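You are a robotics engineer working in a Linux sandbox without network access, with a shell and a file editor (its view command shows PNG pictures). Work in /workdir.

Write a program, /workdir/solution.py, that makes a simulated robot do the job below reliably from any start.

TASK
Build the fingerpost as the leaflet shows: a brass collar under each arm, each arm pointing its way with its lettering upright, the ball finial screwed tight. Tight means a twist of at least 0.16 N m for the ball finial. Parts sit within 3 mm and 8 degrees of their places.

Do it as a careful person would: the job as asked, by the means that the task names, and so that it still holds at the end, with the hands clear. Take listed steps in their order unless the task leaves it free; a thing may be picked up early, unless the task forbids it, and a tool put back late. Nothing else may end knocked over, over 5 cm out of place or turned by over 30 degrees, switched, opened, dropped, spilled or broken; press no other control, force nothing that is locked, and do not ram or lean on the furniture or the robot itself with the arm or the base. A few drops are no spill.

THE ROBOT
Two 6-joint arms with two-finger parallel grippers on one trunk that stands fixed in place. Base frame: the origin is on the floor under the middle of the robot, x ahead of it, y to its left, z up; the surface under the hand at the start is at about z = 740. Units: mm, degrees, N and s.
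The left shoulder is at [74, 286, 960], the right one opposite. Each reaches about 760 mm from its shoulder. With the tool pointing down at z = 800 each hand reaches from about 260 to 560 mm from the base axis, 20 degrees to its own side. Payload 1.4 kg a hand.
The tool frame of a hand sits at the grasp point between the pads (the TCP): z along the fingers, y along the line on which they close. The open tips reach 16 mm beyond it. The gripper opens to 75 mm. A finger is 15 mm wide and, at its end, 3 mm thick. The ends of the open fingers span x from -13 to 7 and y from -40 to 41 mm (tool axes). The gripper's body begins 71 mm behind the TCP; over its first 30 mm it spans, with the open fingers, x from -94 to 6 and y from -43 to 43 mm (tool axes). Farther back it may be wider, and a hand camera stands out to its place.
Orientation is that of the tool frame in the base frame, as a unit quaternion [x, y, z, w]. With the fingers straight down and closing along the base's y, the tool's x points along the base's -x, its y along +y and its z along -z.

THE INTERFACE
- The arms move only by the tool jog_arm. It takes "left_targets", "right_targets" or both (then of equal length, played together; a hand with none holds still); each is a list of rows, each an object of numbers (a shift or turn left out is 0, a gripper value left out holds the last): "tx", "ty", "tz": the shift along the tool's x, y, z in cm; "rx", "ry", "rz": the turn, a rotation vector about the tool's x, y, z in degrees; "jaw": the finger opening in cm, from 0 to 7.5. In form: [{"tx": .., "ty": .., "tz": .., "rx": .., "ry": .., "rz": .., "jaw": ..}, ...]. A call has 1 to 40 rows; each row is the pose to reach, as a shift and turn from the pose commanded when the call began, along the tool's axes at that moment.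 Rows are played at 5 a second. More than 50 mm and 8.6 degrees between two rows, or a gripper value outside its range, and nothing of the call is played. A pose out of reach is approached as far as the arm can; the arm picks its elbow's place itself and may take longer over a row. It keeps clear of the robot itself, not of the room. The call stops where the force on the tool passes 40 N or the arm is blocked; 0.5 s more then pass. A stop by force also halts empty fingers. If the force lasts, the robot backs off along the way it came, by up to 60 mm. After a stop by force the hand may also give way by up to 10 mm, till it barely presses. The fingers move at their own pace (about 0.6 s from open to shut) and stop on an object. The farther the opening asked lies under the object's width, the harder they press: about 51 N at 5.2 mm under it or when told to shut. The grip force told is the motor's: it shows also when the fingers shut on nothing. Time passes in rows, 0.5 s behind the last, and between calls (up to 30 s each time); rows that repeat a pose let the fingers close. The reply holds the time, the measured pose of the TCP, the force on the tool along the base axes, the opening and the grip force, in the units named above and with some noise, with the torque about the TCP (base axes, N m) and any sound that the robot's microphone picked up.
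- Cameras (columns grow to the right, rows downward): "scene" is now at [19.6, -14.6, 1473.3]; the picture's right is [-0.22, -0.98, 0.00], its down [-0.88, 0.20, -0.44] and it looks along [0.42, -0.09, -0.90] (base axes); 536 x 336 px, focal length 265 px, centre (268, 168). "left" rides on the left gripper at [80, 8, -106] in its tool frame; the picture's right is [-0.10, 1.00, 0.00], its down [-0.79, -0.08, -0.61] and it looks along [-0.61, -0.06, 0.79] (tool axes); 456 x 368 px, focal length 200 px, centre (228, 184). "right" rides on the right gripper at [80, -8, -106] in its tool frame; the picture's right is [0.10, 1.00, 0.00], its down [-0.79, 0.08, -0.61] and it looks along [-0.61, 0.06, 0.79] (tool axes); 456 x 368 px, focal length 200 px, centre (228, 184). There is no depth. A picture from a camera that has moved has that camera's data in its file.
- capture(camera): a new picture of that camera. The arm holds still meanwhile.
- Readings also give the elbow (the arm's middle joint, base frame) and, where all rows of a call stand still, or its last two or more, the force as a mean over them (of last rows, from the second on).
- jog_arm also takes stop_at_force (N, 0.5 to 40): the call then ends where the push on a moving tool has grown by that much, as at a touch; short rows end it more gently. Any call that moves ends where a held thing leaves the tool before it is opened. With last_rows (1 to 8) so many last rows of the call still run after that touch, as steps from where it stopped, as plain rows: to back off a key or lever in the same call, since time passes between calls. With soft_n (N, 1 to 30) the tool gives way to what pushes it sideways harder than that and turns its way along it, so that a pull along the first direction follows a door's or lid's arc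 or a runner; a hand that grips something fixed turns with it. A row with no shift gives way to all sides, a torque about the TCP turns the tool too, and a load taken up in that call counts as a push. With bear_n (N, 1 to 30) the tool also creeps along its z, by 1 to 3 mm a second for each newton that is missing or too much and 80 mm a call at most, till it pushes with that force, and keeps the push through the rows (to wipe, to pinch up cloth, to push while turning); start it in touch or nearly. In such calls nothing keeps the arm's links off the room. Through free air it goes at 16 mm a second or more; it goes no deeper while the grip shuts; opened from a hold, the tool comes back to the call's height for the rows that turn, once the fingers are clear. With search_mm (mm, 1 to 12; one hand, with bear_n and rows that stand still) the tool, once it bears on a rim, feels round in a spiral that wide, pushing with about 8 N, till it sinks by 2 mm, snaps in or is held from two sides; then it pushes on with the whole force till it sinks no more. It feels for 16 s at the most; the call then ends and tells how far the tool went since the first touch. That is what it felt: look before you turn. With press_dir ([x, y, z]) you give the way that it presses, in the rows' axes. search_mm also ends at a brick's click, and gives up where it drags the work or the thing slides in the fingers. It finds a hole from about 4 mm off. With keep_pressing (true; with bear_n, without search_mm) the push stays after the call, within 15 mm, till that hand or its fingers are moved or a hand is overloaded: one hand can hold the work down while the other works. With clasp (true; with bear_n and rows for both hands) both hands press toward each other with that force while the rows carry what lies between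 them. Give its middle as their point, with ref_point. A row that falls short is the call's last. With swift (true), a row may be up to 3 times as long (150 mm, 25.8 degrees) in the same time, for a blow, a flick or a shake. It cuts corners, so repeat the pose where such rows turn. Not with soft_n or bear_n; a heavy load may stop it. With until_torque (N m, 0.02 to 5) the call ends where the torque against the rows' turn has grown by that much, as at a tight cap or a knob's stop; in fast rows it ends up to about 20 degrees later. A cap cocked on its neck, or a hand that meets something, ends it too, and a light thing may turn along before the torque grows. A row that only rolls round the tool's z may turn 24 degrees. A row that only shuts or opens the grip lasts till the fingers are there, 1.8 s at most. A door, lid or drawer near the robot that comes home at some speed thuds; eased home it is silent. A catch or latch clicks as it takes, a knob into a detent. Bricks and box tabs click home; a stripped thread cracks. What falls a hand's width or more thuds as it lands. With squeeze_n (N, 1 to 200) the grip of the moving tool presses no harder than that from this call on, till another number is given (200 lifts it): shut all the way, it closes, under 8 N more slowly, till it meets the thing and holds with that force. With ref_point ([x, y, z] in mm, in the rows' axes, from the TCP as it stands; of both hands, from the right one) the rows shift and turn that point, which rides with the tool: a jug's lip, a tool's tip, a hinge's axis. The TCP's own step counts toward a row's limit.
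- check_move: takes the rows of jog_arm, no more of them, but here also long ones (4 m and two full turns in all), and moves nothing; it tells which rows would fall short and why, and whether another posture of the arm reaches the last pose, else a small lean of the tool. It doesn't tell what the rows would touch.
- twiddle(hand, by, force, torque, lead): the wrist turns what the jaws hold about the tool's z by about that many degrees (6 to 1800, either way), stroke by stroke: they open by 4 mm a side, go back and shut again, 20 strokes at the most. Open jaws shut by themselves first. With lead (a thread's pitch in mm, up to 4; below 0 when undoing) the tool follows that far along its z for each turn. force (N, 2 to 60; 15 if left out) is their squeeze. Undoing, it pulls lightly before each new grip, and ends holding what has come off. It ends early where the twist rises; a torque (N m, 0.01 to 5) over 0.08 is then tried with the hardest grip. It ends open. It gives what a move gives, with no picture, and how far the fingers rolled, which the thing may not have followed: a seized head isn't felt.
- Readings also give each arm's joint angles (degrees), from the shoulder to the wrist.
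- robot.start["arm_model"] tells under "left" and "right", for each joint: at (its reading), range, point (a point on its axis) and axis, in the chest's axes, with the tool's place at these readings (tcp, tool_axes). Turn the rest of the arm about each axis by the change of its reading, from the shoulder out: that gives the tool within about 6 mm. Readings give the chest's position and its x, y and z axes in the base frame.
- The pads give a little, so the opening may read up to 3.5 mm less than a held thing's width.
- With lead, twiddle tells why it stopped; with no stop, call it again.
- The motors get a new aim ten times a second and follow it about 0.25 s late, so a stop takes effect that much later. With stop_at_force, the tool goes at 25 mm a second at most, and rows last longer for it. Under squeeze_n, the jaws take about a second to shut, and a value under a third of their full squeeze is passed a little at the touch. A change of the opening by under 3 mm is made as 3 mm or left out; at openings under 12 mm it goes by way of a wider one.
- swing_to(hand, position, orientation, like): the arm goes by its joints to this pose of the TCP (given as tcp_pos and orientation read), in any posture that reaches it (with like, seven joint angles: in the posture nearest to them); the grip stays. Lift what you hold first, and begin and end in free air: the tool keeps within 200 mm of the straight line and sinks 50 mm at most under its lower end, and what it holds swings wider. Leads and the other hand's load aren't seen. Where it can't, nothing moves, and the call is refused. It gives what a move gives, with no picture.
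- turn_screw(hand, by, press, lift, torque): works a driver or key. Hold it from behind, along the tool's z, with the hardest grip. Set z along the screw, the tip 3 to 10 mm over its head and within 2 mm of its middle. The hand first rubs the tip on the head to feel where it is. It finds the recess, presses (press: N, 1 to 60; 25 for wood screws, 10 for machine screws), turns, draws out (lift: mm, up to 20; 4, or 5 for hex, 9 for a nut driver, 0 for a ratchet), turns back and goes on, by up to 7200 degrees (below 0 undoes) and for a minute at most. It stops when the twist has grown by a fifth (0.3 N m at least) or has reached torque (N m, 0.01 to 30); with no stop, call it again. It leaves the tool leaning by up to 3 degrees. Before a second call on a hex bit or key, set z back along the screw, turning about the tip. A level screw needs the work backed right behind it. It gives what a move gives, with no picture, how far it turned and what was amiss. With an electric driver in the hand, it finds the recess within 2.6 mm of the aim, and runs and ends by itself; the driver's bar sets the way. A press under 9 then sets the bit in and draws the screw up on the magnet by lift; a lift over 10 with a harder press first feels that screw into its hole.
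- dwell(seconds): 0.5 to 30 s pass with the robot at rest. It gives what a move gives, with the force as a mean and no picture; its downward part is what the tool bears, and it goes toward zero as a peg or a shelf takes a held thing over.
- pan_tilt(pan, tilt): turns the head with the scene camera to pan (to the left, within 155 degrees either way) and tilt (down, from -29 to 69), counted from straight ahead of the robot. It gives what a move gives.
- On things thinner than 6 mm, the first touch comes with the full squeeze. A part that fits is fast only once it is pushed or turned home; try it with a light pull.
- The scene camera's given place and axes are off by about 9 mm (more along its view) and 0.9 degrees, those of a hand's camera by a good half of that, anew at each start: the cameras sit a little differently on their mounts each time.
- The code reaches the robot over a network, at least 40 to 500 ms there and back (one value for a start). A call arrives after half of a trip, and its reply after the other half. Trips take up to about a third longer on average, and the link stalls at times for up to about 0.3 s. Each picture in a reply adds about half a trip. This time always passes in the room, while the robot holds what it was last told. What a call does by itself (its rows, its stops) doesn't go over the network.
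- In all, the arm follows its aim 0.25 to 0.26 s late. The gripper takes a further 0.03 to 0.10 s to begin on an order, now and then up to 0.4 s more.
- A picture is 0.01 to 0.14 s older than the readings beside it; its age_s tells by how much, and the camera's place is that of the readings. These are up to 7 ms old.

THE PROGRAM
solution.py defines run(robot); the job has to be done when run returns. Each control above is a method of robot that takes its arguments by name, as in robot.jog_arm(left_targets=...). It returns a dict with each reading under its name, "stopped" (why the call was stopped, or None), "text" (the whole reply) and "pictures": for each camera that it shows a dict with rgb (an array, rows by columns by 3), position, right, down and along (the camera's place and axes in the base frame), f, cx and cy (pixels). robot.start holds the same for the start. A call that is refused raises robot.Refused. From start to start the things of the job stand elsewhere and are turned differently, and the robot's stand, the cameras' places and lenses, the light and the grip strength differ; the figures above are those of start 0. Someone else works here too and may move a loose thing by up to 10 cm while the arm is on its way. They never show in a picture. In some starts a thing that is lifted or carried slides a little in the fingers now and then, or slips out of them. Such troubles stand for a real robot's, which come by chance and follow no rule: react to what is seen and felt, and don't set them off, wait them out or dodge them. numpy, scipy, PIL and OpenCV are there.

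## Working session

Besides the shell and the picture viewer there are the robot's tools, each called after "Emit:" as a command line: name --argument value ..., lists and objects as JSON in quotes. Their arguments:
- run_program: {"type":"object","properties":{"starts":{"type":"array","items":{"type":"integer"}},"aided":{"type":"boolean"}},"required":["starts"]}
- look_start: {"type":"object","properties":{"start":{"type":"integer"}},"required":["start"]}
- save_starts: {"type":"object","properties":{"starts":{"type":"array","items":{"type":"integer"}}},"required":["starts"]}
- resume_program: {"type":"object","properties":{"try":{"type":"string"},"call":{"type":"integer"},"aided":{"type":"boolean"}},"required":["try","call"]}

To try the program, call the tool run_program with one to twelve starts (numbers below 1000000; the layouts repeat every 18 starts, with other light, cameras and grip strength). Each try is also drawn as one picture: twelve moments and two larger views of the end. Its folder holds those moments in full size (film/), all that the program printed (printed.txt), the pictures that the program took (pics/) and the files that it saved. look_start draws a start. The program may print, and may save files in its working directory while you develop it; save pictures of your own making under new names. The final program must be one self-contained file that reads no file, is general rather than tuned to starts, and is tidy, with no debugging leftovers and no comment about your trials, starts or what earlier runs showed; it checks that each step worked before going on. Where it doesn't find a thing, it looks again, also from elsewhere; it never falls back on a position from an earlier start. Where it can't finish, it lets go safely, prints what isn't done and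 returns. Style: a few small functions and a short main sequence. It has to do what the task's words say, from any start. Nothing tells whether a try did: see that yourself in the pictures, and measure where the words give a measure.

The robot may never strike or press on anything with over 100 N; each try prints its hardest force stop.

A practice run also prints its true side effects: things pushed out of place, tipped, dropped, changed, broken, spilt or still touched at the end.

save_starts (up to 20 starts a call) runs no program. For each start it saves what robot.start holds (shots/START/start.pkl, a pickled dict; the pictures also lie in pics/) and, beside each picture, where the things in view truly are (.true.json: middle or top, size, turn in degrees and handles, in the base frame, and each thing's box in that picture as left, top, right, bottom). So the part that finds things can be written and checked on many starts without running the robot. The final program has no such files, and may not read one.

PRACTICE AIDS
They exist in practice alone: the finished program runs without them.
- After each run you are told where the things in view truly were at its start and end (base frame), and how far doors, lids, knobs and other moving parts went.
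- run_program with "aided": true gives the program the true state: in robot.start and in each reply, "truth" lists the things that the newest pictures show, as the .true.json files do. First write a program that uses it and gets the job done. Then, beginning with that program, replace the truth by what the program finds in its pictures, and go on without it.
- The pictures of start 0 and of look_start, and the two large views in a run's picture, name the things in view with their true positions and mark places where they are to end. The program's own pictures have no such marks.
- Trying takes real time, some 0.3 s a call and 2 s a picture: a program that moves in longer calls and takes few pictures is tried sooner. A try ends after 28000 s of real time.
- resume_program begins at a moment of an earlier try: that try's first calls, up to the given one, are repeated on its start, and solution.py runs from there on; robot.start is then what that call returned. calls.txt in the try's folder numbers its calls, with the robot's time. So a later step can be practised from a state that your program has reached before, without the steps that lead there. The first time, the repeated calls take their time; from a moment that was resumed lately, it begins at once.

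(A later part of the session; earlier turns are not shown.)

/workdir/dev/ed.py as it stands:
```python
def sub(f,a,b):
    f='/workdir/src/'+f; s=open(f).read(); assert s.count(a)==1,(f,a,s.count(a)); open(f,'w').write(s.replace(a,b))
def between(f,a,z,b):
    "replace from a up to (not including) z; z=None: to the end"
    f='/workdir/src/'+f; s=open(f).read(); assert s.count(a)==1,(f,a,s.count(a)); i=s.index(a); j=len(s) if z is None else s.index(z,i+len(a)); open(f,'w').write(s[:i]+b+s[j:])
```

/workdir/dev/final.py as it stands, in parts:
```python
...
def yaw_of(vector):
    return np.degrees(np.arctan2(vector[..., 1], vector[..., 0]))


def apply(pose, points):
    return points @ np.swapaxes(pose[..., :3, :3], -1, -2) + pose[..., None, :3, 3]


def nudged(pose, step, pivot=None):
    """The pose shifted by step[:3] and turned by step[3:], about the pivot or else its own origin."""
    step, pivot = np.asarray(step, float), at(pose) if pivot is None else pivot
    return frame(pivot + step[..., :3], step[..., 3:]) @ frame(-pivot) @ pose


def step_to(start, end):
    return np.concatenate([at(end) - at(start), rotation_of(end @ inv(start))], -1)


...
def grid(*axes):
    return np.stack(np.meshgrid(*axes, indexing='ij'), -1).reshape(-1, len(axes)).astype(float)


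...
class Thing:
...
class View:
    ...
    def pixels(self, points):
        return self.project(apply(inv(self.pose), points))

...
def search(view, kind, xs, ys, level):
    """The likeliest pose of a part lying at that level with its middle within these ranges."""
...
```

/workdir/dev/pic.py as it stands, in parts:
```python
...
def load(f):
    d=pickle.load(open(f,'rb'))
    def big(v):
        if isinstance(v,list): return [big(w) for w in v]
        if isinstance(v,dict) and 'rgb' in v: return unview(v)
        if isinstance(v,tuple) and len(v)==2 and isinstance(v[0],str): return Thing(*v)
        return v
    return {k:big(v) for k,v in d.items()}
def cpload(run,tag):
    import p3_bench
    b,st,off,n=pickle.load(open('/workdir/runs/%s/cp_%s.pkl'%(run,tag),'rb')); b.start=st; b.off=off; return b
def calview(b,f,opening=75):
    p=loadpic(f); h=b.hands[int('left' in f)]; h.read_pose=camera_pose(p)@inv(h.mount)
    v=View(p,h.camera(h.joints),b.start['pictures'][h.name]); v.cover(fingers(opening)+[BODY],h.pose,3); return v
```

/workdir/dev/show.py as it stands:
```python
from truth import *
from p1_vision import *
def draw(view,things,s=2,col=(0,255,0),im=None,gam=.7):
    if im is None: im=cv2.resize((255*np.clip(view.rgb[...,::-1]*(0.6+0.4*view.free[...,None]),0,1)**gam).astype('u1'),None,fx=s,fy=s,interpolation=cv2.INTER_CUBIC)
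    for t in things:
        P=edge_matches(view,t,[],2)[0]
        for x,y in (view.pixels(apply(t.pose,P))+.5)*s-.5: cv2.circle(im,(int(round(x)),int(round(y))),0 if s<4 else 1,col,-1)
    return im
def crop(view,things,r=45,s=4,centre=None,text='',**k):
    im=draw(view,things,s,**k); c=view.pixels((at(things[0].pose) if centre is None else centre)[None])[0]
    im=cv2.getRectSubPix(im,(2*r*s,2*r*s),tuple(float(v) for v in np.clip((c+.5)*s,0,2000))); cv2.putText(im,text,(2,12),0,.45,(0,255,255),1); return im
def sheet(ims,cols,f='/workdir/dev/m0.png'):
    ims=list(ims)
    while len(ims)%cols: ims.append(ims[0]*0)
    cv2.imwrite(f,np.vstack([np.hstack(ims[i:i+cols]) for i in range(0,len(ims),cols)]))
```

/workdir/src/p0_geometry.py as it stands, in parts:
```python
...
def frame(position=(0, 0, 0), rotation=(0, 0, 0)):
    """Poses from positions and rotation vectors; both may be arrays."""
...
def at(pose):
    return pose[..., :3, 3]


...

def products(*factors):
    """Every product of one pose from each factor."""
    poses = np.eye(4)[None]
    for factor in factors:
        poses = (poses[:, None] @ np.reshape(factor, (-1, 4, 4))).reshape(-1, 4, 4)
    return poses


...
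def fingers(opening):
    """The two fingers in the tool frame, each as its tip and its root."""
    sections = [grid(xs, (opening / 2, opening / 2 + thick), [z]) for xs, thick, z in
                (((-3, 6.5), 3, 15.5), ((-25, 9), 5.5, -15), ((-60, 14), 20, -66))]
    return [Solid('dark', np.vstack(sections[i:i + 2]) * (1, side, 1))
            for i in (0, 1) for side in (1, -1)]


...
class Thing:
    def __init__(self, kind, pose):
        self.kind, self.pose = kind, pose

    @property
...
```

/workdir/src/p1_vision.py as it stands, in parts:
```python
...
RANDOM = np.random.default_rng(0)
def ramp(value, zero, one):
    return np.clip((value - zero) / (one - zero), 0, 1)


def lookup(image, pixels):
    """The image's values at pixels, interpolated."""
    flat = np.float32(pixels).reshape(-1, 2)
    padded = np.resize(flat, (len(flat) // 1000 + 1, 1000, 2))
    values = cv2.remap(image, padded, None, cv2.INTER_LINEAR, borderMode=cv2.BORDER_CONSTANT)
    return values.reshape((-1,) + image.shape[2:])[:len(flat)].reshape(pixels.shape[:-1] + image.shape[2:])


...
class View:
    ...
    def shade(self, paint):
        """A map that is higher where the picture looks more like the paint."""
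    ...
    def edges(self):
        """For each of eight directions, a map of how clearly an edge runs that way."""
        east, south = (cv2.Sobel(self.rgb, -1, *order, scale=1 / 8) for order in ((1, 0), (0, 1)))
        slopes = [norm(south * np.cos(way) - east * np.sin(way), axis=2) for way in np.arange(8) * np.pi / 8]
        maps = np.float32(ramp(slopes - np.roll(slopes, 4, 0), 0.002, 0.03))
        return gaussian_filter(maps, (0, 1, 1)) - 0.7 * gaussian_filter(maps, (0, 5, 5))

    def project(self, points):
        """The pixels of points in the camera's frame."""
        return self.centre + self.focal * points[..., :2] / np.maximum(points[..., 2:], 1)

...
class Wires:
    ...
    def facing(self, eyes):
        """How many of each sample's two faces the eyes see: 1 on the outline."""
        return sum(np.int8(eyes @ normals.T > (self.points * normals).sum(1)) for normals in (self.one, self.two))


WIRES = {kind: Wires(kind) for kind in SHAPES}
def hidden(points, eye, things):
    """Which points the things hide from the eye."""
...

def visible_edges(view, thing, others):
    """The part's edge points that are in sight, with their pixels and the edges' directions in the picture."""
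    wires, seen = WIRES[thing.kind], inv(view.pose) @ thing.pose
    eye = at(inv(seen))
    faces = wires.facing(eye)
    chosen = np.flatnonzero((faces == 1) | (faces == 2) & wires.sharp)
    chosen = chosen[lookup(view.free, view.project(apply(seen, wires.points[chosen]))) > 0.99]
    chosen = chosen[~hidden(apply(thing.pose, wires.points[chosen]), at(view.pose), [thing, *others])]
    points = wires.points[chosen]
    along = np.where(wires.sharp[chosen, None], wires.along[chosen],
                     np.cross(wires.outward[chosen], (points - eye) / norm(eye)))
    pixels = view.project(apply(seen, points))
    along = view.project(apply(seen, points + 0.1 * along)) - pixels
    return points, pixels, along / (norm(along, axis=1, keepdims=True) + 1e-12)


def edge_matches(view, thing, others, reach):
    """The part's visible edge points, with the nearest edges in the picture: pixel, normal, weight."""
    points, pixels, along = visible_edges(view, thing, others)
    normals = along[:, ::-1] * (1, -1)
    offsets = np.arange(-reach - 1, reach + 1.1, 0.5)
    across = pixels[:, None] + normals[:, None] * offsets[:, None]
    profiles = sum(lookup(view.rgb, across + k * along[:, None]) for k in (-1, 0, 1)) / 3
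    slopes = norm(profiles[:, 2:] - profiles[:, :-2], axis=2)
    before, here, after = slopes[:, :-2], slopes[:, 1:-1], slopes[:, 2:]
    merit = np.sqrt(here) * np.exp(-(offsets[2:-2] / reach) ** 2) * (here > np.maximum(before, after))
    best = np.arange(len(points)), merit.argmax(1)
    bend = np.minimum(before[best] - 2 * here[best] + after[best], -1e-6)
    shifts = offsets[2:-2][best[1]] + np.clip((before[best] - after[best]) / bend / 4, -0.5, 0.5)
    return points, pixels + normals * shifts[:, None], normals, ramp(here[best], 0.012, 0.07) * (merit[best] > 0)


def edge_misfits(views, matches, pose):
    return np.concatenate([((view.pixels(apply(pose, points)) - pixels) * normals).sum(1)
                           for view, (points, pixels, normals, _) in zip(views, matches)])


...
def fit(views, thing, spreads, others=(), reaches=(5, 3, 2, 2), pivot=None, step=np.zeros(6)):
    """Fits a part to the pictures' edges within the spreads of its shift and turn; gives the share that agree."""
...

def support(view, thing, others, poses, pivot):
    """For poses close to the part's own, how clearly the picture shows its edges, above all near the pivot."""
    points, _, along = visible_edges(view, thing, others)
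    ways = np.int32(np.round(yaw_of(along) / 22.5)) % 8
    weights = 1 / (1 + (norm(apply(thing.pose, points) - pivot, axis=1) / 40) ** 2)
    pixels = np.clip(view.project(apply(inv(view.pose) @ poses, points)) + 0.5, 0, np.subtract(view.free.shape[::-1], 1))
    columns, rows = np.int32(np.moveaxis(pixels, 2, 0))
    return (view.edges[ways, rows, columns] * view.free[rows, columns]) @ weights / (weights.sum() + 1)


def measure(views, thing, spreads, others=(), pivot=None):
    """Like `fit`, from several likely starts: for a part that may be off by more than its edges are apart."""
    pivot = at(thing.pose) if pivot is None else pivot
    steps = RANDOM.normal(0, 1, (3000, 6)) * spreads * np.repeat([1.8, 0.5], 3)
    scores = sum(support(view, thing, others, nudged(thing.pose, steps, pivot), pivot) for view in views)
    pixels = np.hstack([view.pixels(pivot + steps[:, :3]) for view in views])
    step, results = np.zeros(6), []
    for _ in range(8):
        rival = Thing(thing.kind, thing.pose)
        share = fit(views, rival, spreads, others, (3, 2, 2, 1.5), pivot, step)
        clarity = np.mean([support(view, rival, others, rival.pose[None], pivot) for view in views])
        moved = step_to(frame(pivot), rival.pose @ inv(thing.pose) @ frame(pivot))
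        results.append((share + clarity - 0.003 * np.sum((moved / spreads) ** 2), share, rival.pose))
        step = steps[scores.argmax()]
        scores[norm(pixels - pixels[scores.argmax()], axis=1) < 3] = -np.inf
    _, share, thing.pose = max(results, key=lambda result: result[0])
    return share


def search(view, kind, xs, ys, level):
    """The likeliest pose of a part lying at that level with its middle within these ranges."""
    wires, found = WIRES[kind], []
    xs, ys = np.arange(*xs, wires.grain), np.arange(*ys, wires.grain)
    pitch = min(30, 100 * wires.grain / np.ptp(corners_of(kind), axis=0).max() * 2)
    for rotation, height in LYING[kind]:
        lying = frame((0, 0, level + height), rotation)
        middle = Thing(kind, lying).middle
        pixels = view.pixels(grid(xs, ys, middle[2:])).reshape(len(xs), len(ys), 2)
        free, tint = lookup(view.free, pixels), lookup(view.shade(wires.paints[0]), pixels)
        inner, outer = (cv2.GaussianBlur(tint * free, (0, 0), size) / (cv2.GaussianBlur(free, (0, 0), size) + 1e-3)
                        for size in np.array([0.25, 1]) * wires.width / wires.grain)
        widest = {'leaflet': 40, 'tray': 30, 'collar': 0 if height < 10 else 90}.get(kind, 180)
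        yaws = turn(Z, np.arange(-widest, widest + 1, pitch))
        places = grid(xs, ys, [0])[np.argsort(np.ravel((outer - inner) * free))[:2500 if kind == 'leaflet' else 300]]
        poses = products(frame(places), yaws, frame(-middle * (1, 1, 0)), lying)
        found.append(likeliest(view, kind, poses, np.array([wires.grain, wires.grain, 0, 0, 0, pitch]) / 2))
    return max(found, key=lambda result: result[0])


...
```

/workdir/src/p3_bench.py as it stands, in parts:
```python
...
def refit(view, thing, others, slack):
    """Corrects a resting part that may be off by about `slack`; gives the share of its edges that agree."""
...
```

View /workdir/dev/m0.png

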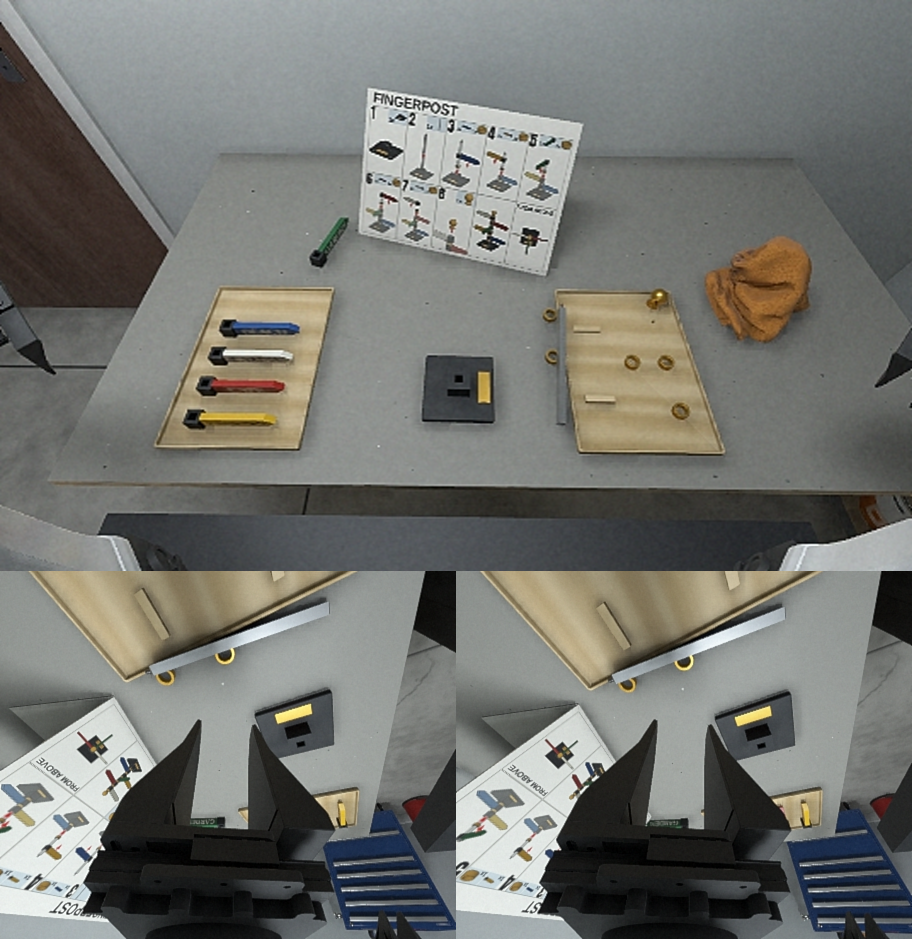

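```bash
cd /workdir/dev; export OMP_NUM_THREADS=1; cp -r ../src ../src_035; python - <<'E'
from ed import *
# ---- geometry: riders
sub('p0_geometry.py','''    def __init__(self, kind, pose):
        self.kind, self.pose = kind, pose
''','''    """A part at a pose; its riders are things, posed in its frame, that go with it and may hide it."""

    def __init__(self, kind, pose, riders=()):
        self.kind, self.pose, self.riders = kind, pose, riders
''')
sub('p0_geometry.py','''def products(*factors):''','''def drawn_back(tool, distance):
    """The tool moved upward in the plane of its fingers."""
    way = Z - tool[..., :3, 1] * tool[..., 2, 1, None]
    return frame(distance * way / (norm(way, axis=-1, keepdims=True) + 1e-6)) @ tool


def products(*factors):''')
E
sed -n 1,5p ../runs/035_start7/calls.txt; grep -n capture ../runs/035_start7/calls.txt | sed -n 22,30p; grep -h "  stud" ../runs/03[025]*/log.txt | cut -c1-140
```

```text
1 0.3 s check_move
2 2.7 s jog_arm
3 2.9 s check_move
4 6.2 s jog_arm
5 7.5 s pan_tilt
90:90 123.9 s capture
93:93 128.7 s capture
96:96 131.7 s capture
99:99 135.1 s capture
104:104 140.2 s capture
118:118 157.8 s capture
122:122 164.7 s capture
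127:127 173.0 s capture
130:130 186.3 s capture
 106  139s   stud [[0.7, 0.71], [0.79, 0.7]] [ 3.7 -1.3 -1.4 -0.   0.1 -0.2] ERR [ 1.2 -0.8 -0.2] 1.0
 170  245s   stud [[0.89, 0.89], [0.91, 0.86]] [-1.9 -5.2 -0.1 -0.  -0.2 -0.2] ERR [-1.1 -2.1  0.9] 1.1
 103  122s   stud [[0.9, 0.88], [0.88, 0.74]] [ 1.5  2.7  2.  -0.2 -0.3  0.4] ERR [-0.5 -1.6  0. ] 0.4
 103  156s   stud [[0.73, 0.87], [0.8, 0.67]] [-0.2  1.3  0.5 -0.  -0.1  0.2] ERR [-13.4  -1.9   0.2] 179.9
 178  326s   stud [[0.76, 0.85], [0.86, 0.76]] [-1.9 -1.1 -0.  -0.   0.2 -0.2] ERR [-12.2  -1.3  -0.3] 179.8
 209  377s   stud [[0.55, 0.85], [0.84, 0.74]] [-1.7 -0.9  3.3  0.5 -0.2 -0.2] ERR [ 0.2 -0.8 -1.7] 0.7
 107  138s   stud [[0.64, 0.79], [0.87, 0.82]] [ 1.9  0.3 -1.4 -0.   0.3 -0.1] ERR [ 2.2 -1.7  0. ] 0.5
 112  150s   stud [[0.72, 0.82], [0.89, 0.62]] [-0.2  3.8 -1.5  0.1  0.1 -0.2] ERR [ 3.9 -2.1 -0.3] 0.2
 106  146s   stud [[0.75, 0.82], [0.85, 0.7]] [-2.2  4.5  1.1  0.  -0.2 -0.3] ERR [ 2.4 -4.9  0.2] 1.3
 304  480s   stud [[0.67, 0.86], [0.47, 0.54]] [-13.8   1.5  -0.4   0.   -0.    0.2] ERR [-6.7 -2.9  0.3] 1.3
 104  149s   stud [[0.75, 0.81], [0.76, 0.66]] [13.6  1.   1.1  0.  -0.3  0.4] ERR [10.  -2.6  1.4] 0.6
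  98  118s   stud [[0.64, 0.86], [0.86, 0.76]] [-0.8  0.7  0.6  0.   0.1  0.7] ERR [-1.6 -1.1  0.8] 0.5
  99  135s   stud [[0.61, 0.9], [0.71, 0.73]] [-2.5  0.8 -0.3  0.   0.2  0.2] ERR [ 5.5 -1.5 -0.1] 0.2
 216  391s   stud [[0.44, 0.54], [0.59, 0.4]] [-5.   1.  -0.4  0.   0.   0.3] ERR [  5.1  -5.6 -12. ] 5.0
 331  677s   stud [[0.4, 0.56], [0.68, 0.59]] [12.4 -2.9 -1.1 -0.   0.3 -0.1] ERR [ 9.  -3.1 -9.4] 4.6
 108  176s   stud [[0.81, 0.87], [0.88, 0.7]] [ 1.1  0.7  0.4  0.  -0.2  0.4] ERR [ 1.5 -1.6  1.4] 0.4
 101  124s   stud [[0.6, 0.83], [0.87, 0.79]] [ 2.9 -0.7 -0.  -0.   0.2  0.2] ERR [ 2.  -1.5  0.2] 0.5
```

```bash
cd /workdir/dev; export OMP_NUM_THREADS=1; cat >> pic.py <<'E'
def captures(run):
    R='/workdir/runs/%s/'%run
    n=[int(l.split()[0]) for l in open(R+'calls.txt') if 'capture' in l]
    f=sorted((x for x in glob.glob(R+'pics/*.png') if '/000_' not in x),key=lambda x:int(x.split('/')[-1].split('_')[0]))
    return dict(zip(n,f)),len(n),len(f)
E
cat > t17.py <<'E'
from pic import *
import re
ims=[]; D=[]
for run in sorted(glob.glob('/workdir/runs/03[025]*')):
    run=run.split('/')[-1]; C,a,b_=captures(run)
    L=[l for l in open('/workdir/runs/%s/log.txt'%run) if '  stud' in l]
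    if not L: continue
    try: b=cpload(run,13)
    except Exception as e: print(run,e); continue
    for l in L:
        n=int(l.split()[0]); ks=[k for k in C if k<=n][-3:]
        print(run,n,ks,a,b_,[C[k].split('/')[-1] for k in ks])
        if not all(k in C for k in ks) or ks[-1]!=n: continue
        D.append((run,n,[C[k] for k in ks]))
pickle.dump(D,open('/tmp/studs.pkl','wb'))
E
python t17.py
```

```text
032_start16 106 [100, 103, 106] 199 199 ['119_right.png', '123_right.png', '126_right.png']
032_start16 170 [164, 167, 170] 199 199 ['192_right.png', '196_right.png', '199_right.png']
032_start5 103 [97, 100, 103] 97 97 ['114_right.png', '117_right.png', '121_right.png']
035_start1 103 [97, 100, 103] 126 126 ['117_right.png', '120_right.png', '123_right.png']
035_start1 178 [172, 175, 178] 126 126 ['203_right.png', '206_right.png', '209_right.png']
035_start1 209 [203, 206, 209] 126 126 ['237_left.png', '240_left.png', '243_left.png']
035_start10 107 [101, 104, 107] 96 96 ['119_right.png', '122_right.png', '126_right.png']
035_start11 112 [106, 109, 112] 109 109 ['126_right.png', '129_right.png', '133_right.png']
035_start12 106 [100, 103, 106] 101 101 ['120_right.png', '124_right.png', '127_right.png']
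035_start12 304 [298, 301, 304] 101 101 ['339_right.png', '342_right.png', '345_right.png']
035_start4 104 [98, 101, 104] 143 143 ['117_right.png', '120_right.png', '124_right.png']
035_start6 98 [92, 95, 98] 106 106 ['109_right.png', '112_right.png', '115_right.png']
035_start7 99 [93, 96, 99] 83 83 ['110_right.png', '114_right.png', '117_right.png']
035_start7 216 [210, 213, 216] 83 83 ['243_right.png', '246_right.png', '249_right.png']
035_start7 331 [325, 328, 331] 83 83 ['361_right.png', '364_right.png', '367_right.png']
035_start8 108 [102, 105, 108] 99 99 ['123_right.png', '127_right.png', '130_right.png']
035_start9 101 [95, 98, 101] 92 92 ['113_right.png', '116_right.png', '120_right.png']
```

```bash
cd /workdir/dev; export OMP_NUM_THREADS=1; cat > t18.py <<'E'
from pic import *
from p3_bench import *
D=pickle.load(open('/tmp/studs.pkl','rb')); out=[]; ims=[]
for run,n,fs in D:
    if run=='035_start7' and n>100: continue
    b=cpload(run,13); V=[calview(b,f,46) for f in fs]
    t=[x for x in b.loose if x.kind=='post'][0]; m=t.middle
    sc,pose=search(V[0],'post',m[0]+(-30,30),m[1]+(-30,30),752); t=Thing('post',pose); sh=refit(V[0],t,[],3)
    if sh<.6: print(run,n,'skip',sh); continue
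    ends=at(products(t.pose, frame([0 * Z, -220 * Z], [0 * Y, 180 * Y])))
    k=int(norm(V[1].pixels(ends[:1])-(228,100))>norm(V[1].pixels(ends[1:])-(228,100)))
    if k: t.pose=t.pose@frame(-220*Z,180*Y); ends=ends[::-1]
    for v in V: v.__dict__.pop('edges',None); v.shades={}
    out.append((run,n,V,t))
    ims.append(np.hstack([crop(v,[],r=32,s=3,centre=e,text='%s %d'%(run[-7:],n),gam=.8) for v,e in zip(V[1:],ends)]))
pickle.dump(out,open('/tmp/studs2.pkl','wb')); sheet(ims,3)
E
python t18.py
```

```text
035_start1 209 skip 0.0
```

View /workdir/dev/m0.png

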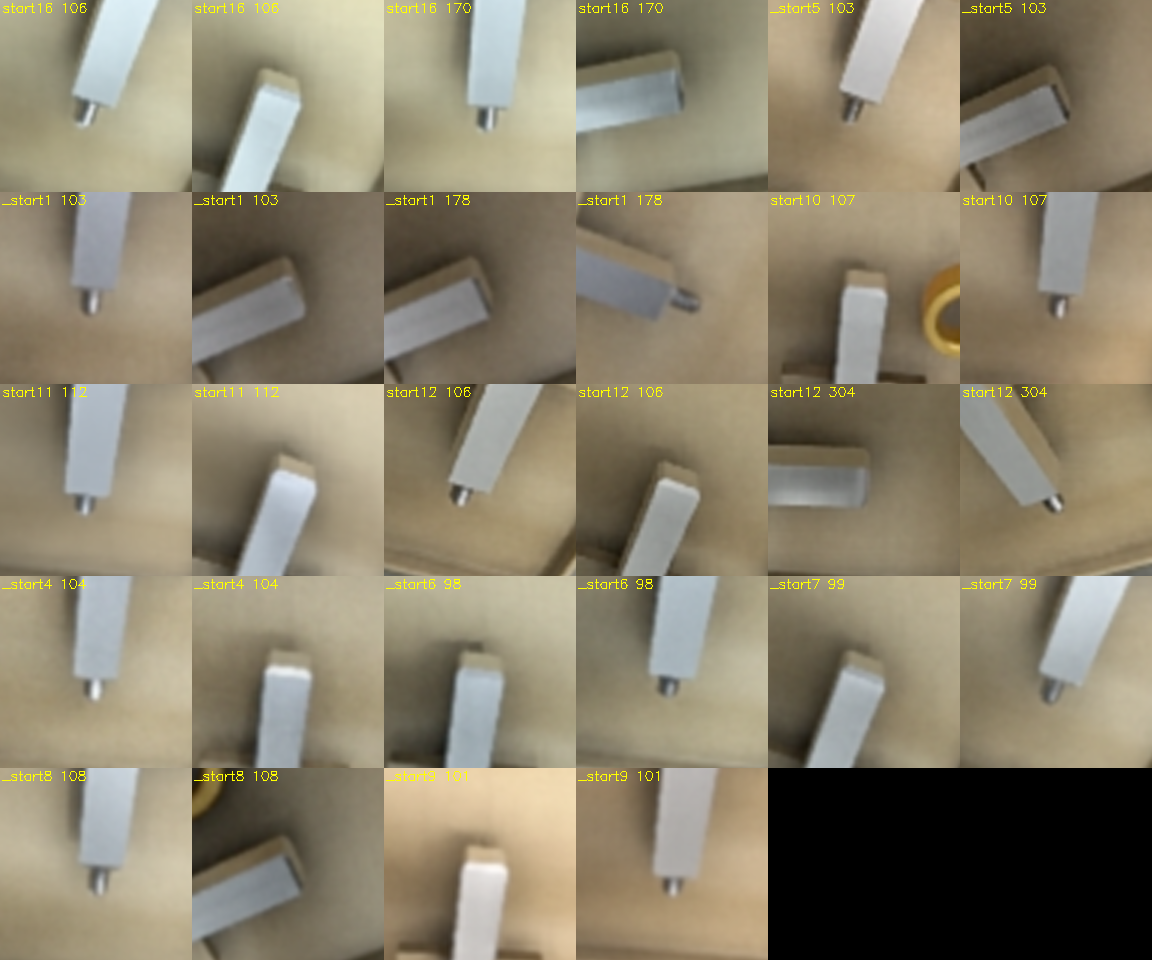

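```bash
cd /workdir/dev; export OMP_NUM_THREADS=1; python - <<'E'
from ed import *
between('p1_vision.py','def visible_edges(','def edge_misfits(','''def visible_edges(view, thing, others):
    """The indices of the part's edge points in sight, with their pixels and the edges' directions in the picture."""
    wires, seen = WIRES[thing.kind], inv(view.pose) @ thing.pose
    eye, screens = at(inv(seen)), [Thing(rider.kind, thing.pose @ rider.pose) for rider in thing.riders]
    faces = wires.facing(eye)
    chosen = np.flatnonzero((faces == 1) | (faces == 2) & wires.sharp)
    chosen = chosen[lookup(view.free, view.project(apply(seen, wires.points[chosen]))) > 0.99]
    chosen = chosen[~hidden(apply(thing.pose, wires.points[chosen]), at(view.pose), [thing, *screens, *others])]
    points = wires.points[chosen]
    along = np.where(wires.sharp[chosen, None], wires.along[chosen],
                     np.cross(wires.outward[chosen], (points - eye) / norm(eye)))
    pixels = view.project(apply(seen, points))
    along = view.project(apply(seen, points + 0.1 * along)) - pixels
    return chosen, pixels, along / (norm(along, axis=1, keepdims=True) + 1e-12)


def edge_matches(view, thing, others, reach):
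    """The part's visible edge points, with the nearest edges in the picture: pixel, normal, weight."""
    chosen, pixels, along = visible_edges(view, thing, others)
    points, normals = WIRES[thing.kind].points[chosen], along[:, ::-1] * (1, -1)
    offsets = np.arange(-reach - 1, reach + 1.1, 0.5)
    across = pixels[:, None] + normals[:, None] * offsets[:, None]
    profiles = sum(lookup(view.rgb, across + k * along[:, None]) for k in (-1, 0, 1)) / 3
    slopes = norm(profiles[:, 2:] - profiles[:, :-2], axis=2)
    before, here, after = slopes[:, :-2], slopes[:, 1:-1], slopes[:, 2:]
    merit = np.sqrt(here) * np.exp(-(offsets[2:-2] / reach) ** 2) * (here > np.maximum(before, after))
    best = np.arange(len(points)), merit.argmax(1)
    bend = np.minimum(before[best] - 2 * here[best] + after[best], -1e-6)
    shifts = offsets[2:-2][best[1]] + np.clip((before[best] - after[best]) / bend / 4, -0.5, 0.5)
    return points, pixels + normals * shifts[:, None], normals, ramp(here[best], 0.012, 0.07) * (merit[best] > 0)


''')
between('p1_vision.py','def support(','def search(','''def support(view, thing, others, poses, pivot):
    """For poses close to the part's own, how clearly the picture shows its edges and the paint within them.

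    Edges near the pivot count most, and so do the few that run across the many.
    """
    wires, seen = WIRES[thing.kind], inv(view.pose) @ poses
    chosen, _, along = visible_edges(view, thing, others)
    points, outward = wires.points[chosen], 1.5 * wires.outward[chosen]
    weights = 1 / (1 + (norm(apply(thing.pose, points) - pivot, axis=1) / 50) ** 2)
    weights *= 20 / ((along @ along.T) ** 8 @ weights + 8)
    pixels = np.clip(view.project(apply(seen, points)) + 0.5, 0, np.subtract(view.free.shape[::-1], 1))
    columns, rows = np.int32(np.moveaxis(pixels, 2, 0))
    merit = view.edges[np.int32(np.round(yaw_of(along) / 22.5)) % 8, rows, columns]
    outline = wires.facing(at(inv(thing.pose) @ view.pose))[chosen] == 1
    for paint in set(wires.paints[chosen[outline]]) - {None, 'white'}:
        part = outline & (wires.paints[chosen] == paint)
        inside, outside = (lookup(view.shade(paint), view.project(apply(seen, points[part] + side * outward[part])))
                           for side in (-1, 1))
        merit[:, part] += 0.6 * np.tanh(1.5 * (inside - outside))
    return (merit * view.free[rows, columns]) @ weights / (weights.sum() + 1)


def measure(views, thing, spreads, others=(), pivot=None):
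    """Like `fit`, from several likely starts: for a part that may be off by more than its edges are apart."""
    pivot = at(thing.pose) if pivot is None else pivot
    steps = RANDOM.normal(0, 1, (2000, 6)) * spreads * np.repeat([1.8, 0.5], 3)
    scores = sum(support(view, thing, others, nudged(thing.pose, steps, pivot), pivot) for view in views)
    pixels = np.hstack([view.pixels(pivot + steps[:, :3]) for view in views])
    step, results = np.zeros(6), []
    for _ in range(8):
        rival = Thing(thing.kind, thing.pose, thing.riders)
        share = fit(views, rival, spreads, others, (3, 2, 2, 1.5), pivot, step)
        clarity = np.mean([support(view, rival, others, rival.pose[None], pivot) for view in views])
        moved = step_to(frame(pivot), rival.pose @ inv(thing.pose) @ frame(pivot))
        results.append((share + clarity - 0.003 * np.sum((moved / spreads) ** 2), share, rival.pose))
        step = steps[scores.argmax()]
        scores[norm(pixels - pixels[scores.argmax()], axis=1) < 3] = -np.inf
    _, share, thing.pose = max(results, key=lambda result: result[0])
    return share


''')
E
cat > t19.py <<'E'
from pic import *
from p3_bench import *
import sys
D=pickle.load(open('/tmp/studs2.pkl','rb')); ims=[]
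LAB=[0,0,0,0,1,1,0,0,1,0,1,1,0,1]
rng=np.random.default_rng(0)
for (run,n,V,t),lab in zip(D,LAB):
  for rep in range(2):
    post=Thing('post',t.pose@frame([0,0,rng.normal()*5*rep]))
    both=products(post.pose, frame([0 * Z, -220 * Z], [0 * Y, 180 * Y])); S=[]; PP=[]; ST=[]
    for v,end in zip(V[1:],at(both)):
        s=Thing('post',post.pose); measure([v],s,[3,3,.5,.5,.5,1],(),end)
        lateral=s.pose@frame((0,0,at(inv(s.pose)@post.pose)[2]))
        row=[]
        for flip in frame([0 * Z, -220 * Z], [0 * Y, 180 * Y]):
            h=Thing('post',lateral@flip); sl=np.arange(-22,22.1,.5); poses=nudged(h.pose,np.outer(sl,np.r_[lateral[:3,2],0,0,0]))
            row.append(support(v,h,(),poses,end))
        S.append(row)
    S=np.array(S)  # end, way, slide
    J=(S[0][:,:,None]+S[1][:,None,:]-((sl[:,None]-sl)/25)**2).reshape(2,-1)
    w=J.max(1).argmax(); i,j=np.unravel_index(J[w].argmax(),(len(sl),)*2)
    print(run,n,'OK ' if w==lab else 'BAD',(J[lab].max()-J[1-lab].max()).round(2),S.max(2).round(2).tolist(),sl[i],sl[j])
E
python t19.py
```

```text
032_start16 106 OK  0.12 [[0.51, 0.54], [0.5, 0.34]] -0.5 -2.5
032_start16 106 OK  0.11 [[0.5, 0.55], [0.5, 0.33]] 0.5 -2.0
032_start16 170 OK  0.04 [[0.5, 0.55], [0.44, 0.36]] 0.5 -2.0
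032_start16 170 OK  0.04 [[0.5, 0.55], [0.44, 0.36]] 0.0 -2.5
032_start5 103 OK  0.06 [[0.49, 0.56], [0.45, 0.31]] -1.0 -0.5
032_start5 103 OK  0.06 [[0.48, 0.56], [0.45, 0.3]] -2.5 -2.5
035_start1 103 OK  0.03 [[0.45, 0.53], [0.48, 0.38]] -2.0 -2.5
035_start1 103 OK  0.05 [[0.45, 0.51], [0.48, 0.36]] -6.5 -7.5
035_start1 178 OK  0.09 [[0.33, 0.44], [0.42, 0.41]] -0.5 0.5
035_start1 178 OK  0.12 [[0.31, 0.43], [0.42, 0.41]] 5.5 6.0
035_start10 107 OK  0.08 [[0.33, 0.49], [0.55, 0.47]] 2.0 1.0
035_start10 107 OK  0.09 [[0.33, 0.49], [0.55, 0.48]] 2.0 1.0
035_start11 112 OK  0.09 [[0.5, 0.59], [0.52, 0.34]] 2.0 0.5
035_start11 112 OK  0.09 [[0.5, 0.59], [0.52, 0.34]] 3.0 1.5
035_start12 106 OK  0.12 [[0.46, 0.5], [0.49, 0.34]] -0.5 -1.0
035_start12 106 OK  0.1 [[0.46, 0.49], [0.49, 0.35]] 3.5 2.5
035_start12 304 OK  0.01 [[0.35, 0.42], [0.45, 0.4]] 1.0 -1.0
035_start12 304 OK  0.01 [[0.36, 0.42], [0.45, 0.4]] 2.5 0.5
035_start4 104 OK  0.05 [[0.45, 0.53], [0.49, 0.37]] -1.5 -2.5
035_start4 104 OK  0.05 [[0.44, 0.51], [0.48, 0.37]] -6.5 -7.5
035_start6 98 OK  0.08 [[0.34, 0.51], [0.58, 0.48]] 2.0 2.0
035_start6 98 OK  0.06 [[0.35, 0.51], [0.59, 0.48]] -4.5 -4.5
035_start7 99 OK  0.09 [[0.35, 0.5], [0.56, 0.51]] 1.5 0.0
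035_start7 99 OK  0.1 [[0.35, 0.5], [0.56, 0.51]] 0.0 -1.0
035_start8 108 OK  0.05 [[0.47, 0.55], [0.44, 0.32]] -1.5 -1.0
035_start8 108 OK  0.03 [[0.47, 0.55], [0.44, 0.33]] -2.0 -1.5
035_start9 101 OK  0.02 [[0.37, 0.48], [0.59, 0.5]] 1.5 -0.5
035_start9 101 OK  0.03 [[0.37, 0.48], [0.58, 0.49]] 6.0 4.0
```

```bash
cd /workdir/dev; export OMP_NUM_THREADS=1; cat > t19.py <<'E'
from pic import *
from p3_bench import *
import sys
D=pickle.load(open('/tmp/studs2.pkl','rb')); ims=[]
LAB=[0,0,0,0,1,1,0,0,1,0,1,1,0,1]
rng=np.random.default_rng(0)
for (run,n,V,t),lab in zip(D,LAB):
  for rep in range(2):
    post=Thing('post',t.pose@frame([0,0,rng.normal()*6*rep]))
    E=[];SL=[]
    for v,plain in zip(V[1:],products(post.pose, frame([-220 * Z,0*Z], [180 * Y,0*Y]))):
        s=Thing('post',plain); end=at(plain@frame(-220*Z))
        measure([v],s,[3,3,.5,.5,.5,1],(),end)
        poses=s.pose@frame(grid([0],[0],np.arange(-20,20.1,.5)))
        pose=poses[support(v,s,(),poses,end).argmax()]
        across=np.cross(pose[:3,2],end-at(v.pose)); across/=norm(across)
        pts=apply(pose,grid([0],[0],range(-229,-222)))[:,None]+np.outer(np.arange(-4,4.1),across)
        patch=lookup(np.log(v.rgb+.05),v.pixels(pts.reshape(-1,3))).reshape(7,9,3)
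        E.append(patch.std(1).mean()); SL.append(at(inv(t.pose)@pose)[2])
    print(run,n,'stud %.3f plain %.3f'%(E[lab],E[1-lab]),np.round([SL[0]+220,SL[1]],1))
E
python t19.py
```

```text
032_start16 106 stud 0.206 plain 0.060 [-2.2 -2.5]
032_start16 106 stud 0.205 plain 0.060 [-2.2 -2.6]
032_start16 170 stud 0.217 plain 0.062 [-0.7 -2.8]
032_start16 170 stud 0.218 plain 0.062 [-0.7 -2.8]
032_start5 103 stud 0.220 plain 0.046 [-2.  -0.5]
032_start5 103 stud 0.221 plain 0.046 [-2.  -0.4]
035_start1 103 stud 0.213 plain 0.051 [-3.3 -2.4]
035_start1 103 stud 0.219 plain 0.049 [-3.1 -2.8]
035_start1 178 stud 0.141 plain 0.046 [-0.8  0.7]
035_start1 178 stud 0.136 plain 0.045 [-0.5  1.3]
035_start10 107 stud 0.184 plain 0.050 [2.4 2.2]
035_start10 107 stud 0.183 plain 0.051 [2.2 2.2]
035_start11 112 stud 0.102 plain 0.058 [-0.2  0.7]
035_start11 112 stud 0.099 plain 0.058 [-0.3  0.6]
035_start12 106 stud 0.206 plain 0.062 [-1.3 -1.2]
035_start12 106 stud 0.170 plain 0.062 [-2.1 -1.1]
035_start12 304 stud 0.213 plain 0.053 [1.2 0.6]
035_start12 304 stud 0.240 plain 0.054 [ 1. -0.]
035_start4 104 stud 0.178 plain 0.059 [-2.5 -2.5]
035_start4 104 stud 0.179 plain 0.056 [-2.4 -3. ]
035_start6 98 stud 0.138 plain 0.090 [2.7 3.8]
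035_start6 98 stud 0.145 plain 0.092 [2.4 3.7]
035_start7 99 stud 0.143 plain 0.072 [1.4 2. ]
035_start7 99 stud 0.141 plain 0.071 [1.5 2.1]
035_start8 108 stud 0.186 plain 0.057 [-2.6 -1.3]
035_start8 108 stud 0.186 plain 0.057 [-2.5 -1.1]
035_start9 101 stud 0.085 plain 0.065 [1.9 1.3]
035_start9 101 stud 0.080 plain 0.065 [2.  1.4]
```

```bash
cd /workdir/dev; export OMP_NUM_THREADS=1; sed -i 's/range(-229,-222)/range(-228,-222)/; s/np.arange(-4,4.1)/np.arange(-4,4.1,2)/; s/reshape(7,9,3)/reshape(6,5,3)/; s/patch.std(1).mean()/abs(np.diff(patch,2,axis=1)).mean()/; s/range(2):/range(1,2):/' t19.py; python t19.py
```

```text
032_start16 106 stud 0.256 plain 0.033 [-2.1 -2.3]
032_start16 170 stud 0.236 plain 0.021 [-0.8 -2.9]
032_start5 103 stud 0.476 plain 0.037 [-2.4 -0.3]
035_start1 103 stud 0.406 plain 0.028 [-3.2 -2.8]
035_start1 178 stud 0.537 plain 0.038 [-0.5  1.3]
035_start10 107 stud 0.241 plain 0.042 [2.2 2.3]
035_start11 112 stud 0.250 plain 0.024 [-0.2  0.7]
035_start12 106 stud 0.308 plain 0.043 [-1.5 -0.9]
035_start12 304 stud 0.730 plain 0.017 [0.8 0.3]
035_start4 104 stud 0.395 plain 0.054 [-2.6 -2.2]
035_start6 98 stud 0.257 plain 0.087 [2.  3.5]
035_start7 99 stud 0.185 plain 0.058 [1.4 2.1]
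035_start8 108 stud 0.404 plain 0.031 [-2.7 -1. ]
035_start9 101 stud 0.251 plain 0.038 [2.2 1.2]
```

```bash
cd /workdir/dev; export OMP_NUM_THREADS=1; cat > t20.py <<'E'
from pic import *
from p3_bench import *
import time
b=cpload('035_start7',13); C,_,_=captures('035_start7')
V={k:calview(b,C[k],34) for k in (144,151,210,213,216,325,328,331)}
m=np.array([437,-182,757.])
for k,v in V.items(): print(k,C[k][-13:],at(v.pose)-m)
ims=[]
for a,c in ((144,210),(210,144),(151,213),(144,325),(325,216),(210,213)):
    sc,pose=search(V[a],'post',m[0]+(-30,30),m[1]+(-30,30),740); t=Thing('post',pose); sh=refit(V[a],t,[],3)
    t0=time.time(); r=[]
    for lift in (0,8,16):
        ray=at(V[a].pose)-t.middle
        u=Thing('post',frame(ray/ray[2]*lift)@t.pose)
        s1=measure([V[a],V[c]],u,[4,4,5,8,8,4],(),u.middle); s2=measure([V[a],V[c]],u,[4,4,4,4,4,4],(),u.middle); r.append((s2,u)); print('   ',round(s1,2),round(s2,2),u.middle-m,np.degrees(np.arcsin(u.pose[2,2])).round(1))
    u=max(r,key=lambda x:x[0])[1]
    print(a,c,round(sc,2),round(sh,2),t.middle-m,'->',u.middle-m,time.time()-t0)
    ims+=[crop(V[k],[u],r=110,s=2,centre=m) for k in(a,c)]
sheet(ims[:6],3)
E
python t20.py
```

```text
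144 169_right.png [-39.  -85.1 267.3]
151 178_right.png [-43.8 -90.  269. ]
210 243_right.png [-83.7  35.9 264.4]
213 246_right.png [  73.4 -113.7  145.4]
216 249_right.png [-137.4   65.5  153.6]
325 361_right.png [-95.8 -15.4 270.4]
328 364_right.png [-121.4   81.6  156.3]
331 367_right.png [ 15.  -19.3 144.2]
    0.93 0.94 [ 4.8 -2.2 -3.3] 4.8
    0.93 0.94 [ 4.8 -2.2 -3.2] 4.8
    0.92 0.93 [ 4.9 -2.2 -3.1] 4.8
144 210 0.65 0.51 [ 12.9  -1.  -11. ] -> [ 4.8 -2.2 -3.3] 3.321800470352173
    0.93 0.94 [ 4.9 -2.2 -3.2] 4.8
    0.94 0.94 [ 4.9 -2.2 -3.2] 4.8
    0.93 0.93 [ 4.8 -2.2 -3.2] 4.8
210 144 0.38 0.97 [ 17.6  -6.5 -11.7] -> [ 4.9 -2.2 -3.2] 2.7116944789886475
    0.81 0.9 [ 1.7 -0.9  0.6] 3.9
    0.79 0.9 [ 1.7 -0.9  0.6] 3.9
    0.9 0.9 [ 1.6 -1.   0.7] 3.9
151 213 0.68 0.5 [ 13.6   1.7 -11. ] -> [ 1.6 -1.   0.7] 3.170881748199463
    0.9 0.9 [ 7.  -1.6 -5.5] 3.3
    0.88 0.9 [ 7.  -1.6 -5.4] 3.4
    0.84 0.89 [ 6.8 -1.6 -5.4] 3.3
144 325 0.65 0.51 [ 12.9  -1.  -11. ] -> [ 7.  -1.6 -5.5] 3.125979423522949
    0.81 0.8 [-9.9 -0.2  0. ] -5.2
    0.83 0.82 [-9.7 -0.2 -0. ] -5.2
    0.78 0.79 [-1.6 -1.2  0.6] -4.9
325 216 0.53 0.97 [  5.4  -1.6 -10.3] -> [-9.7 -0.2 -0. ] 3.3545098304748535
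    0.75 0.77 [ 13.5  -6.4 -13.8] 4.9
    0.77 0.77 [ 13.4  -6.3 -13.8] 4.9
    0.79 0.9 [ 1.5 -1.3  0.9] 5.1
210 213 0.38 0.97 [ 17.8  -6.5 -11.7] -> [ 1.5 -1.3  0.9] 2.882657527923584
```

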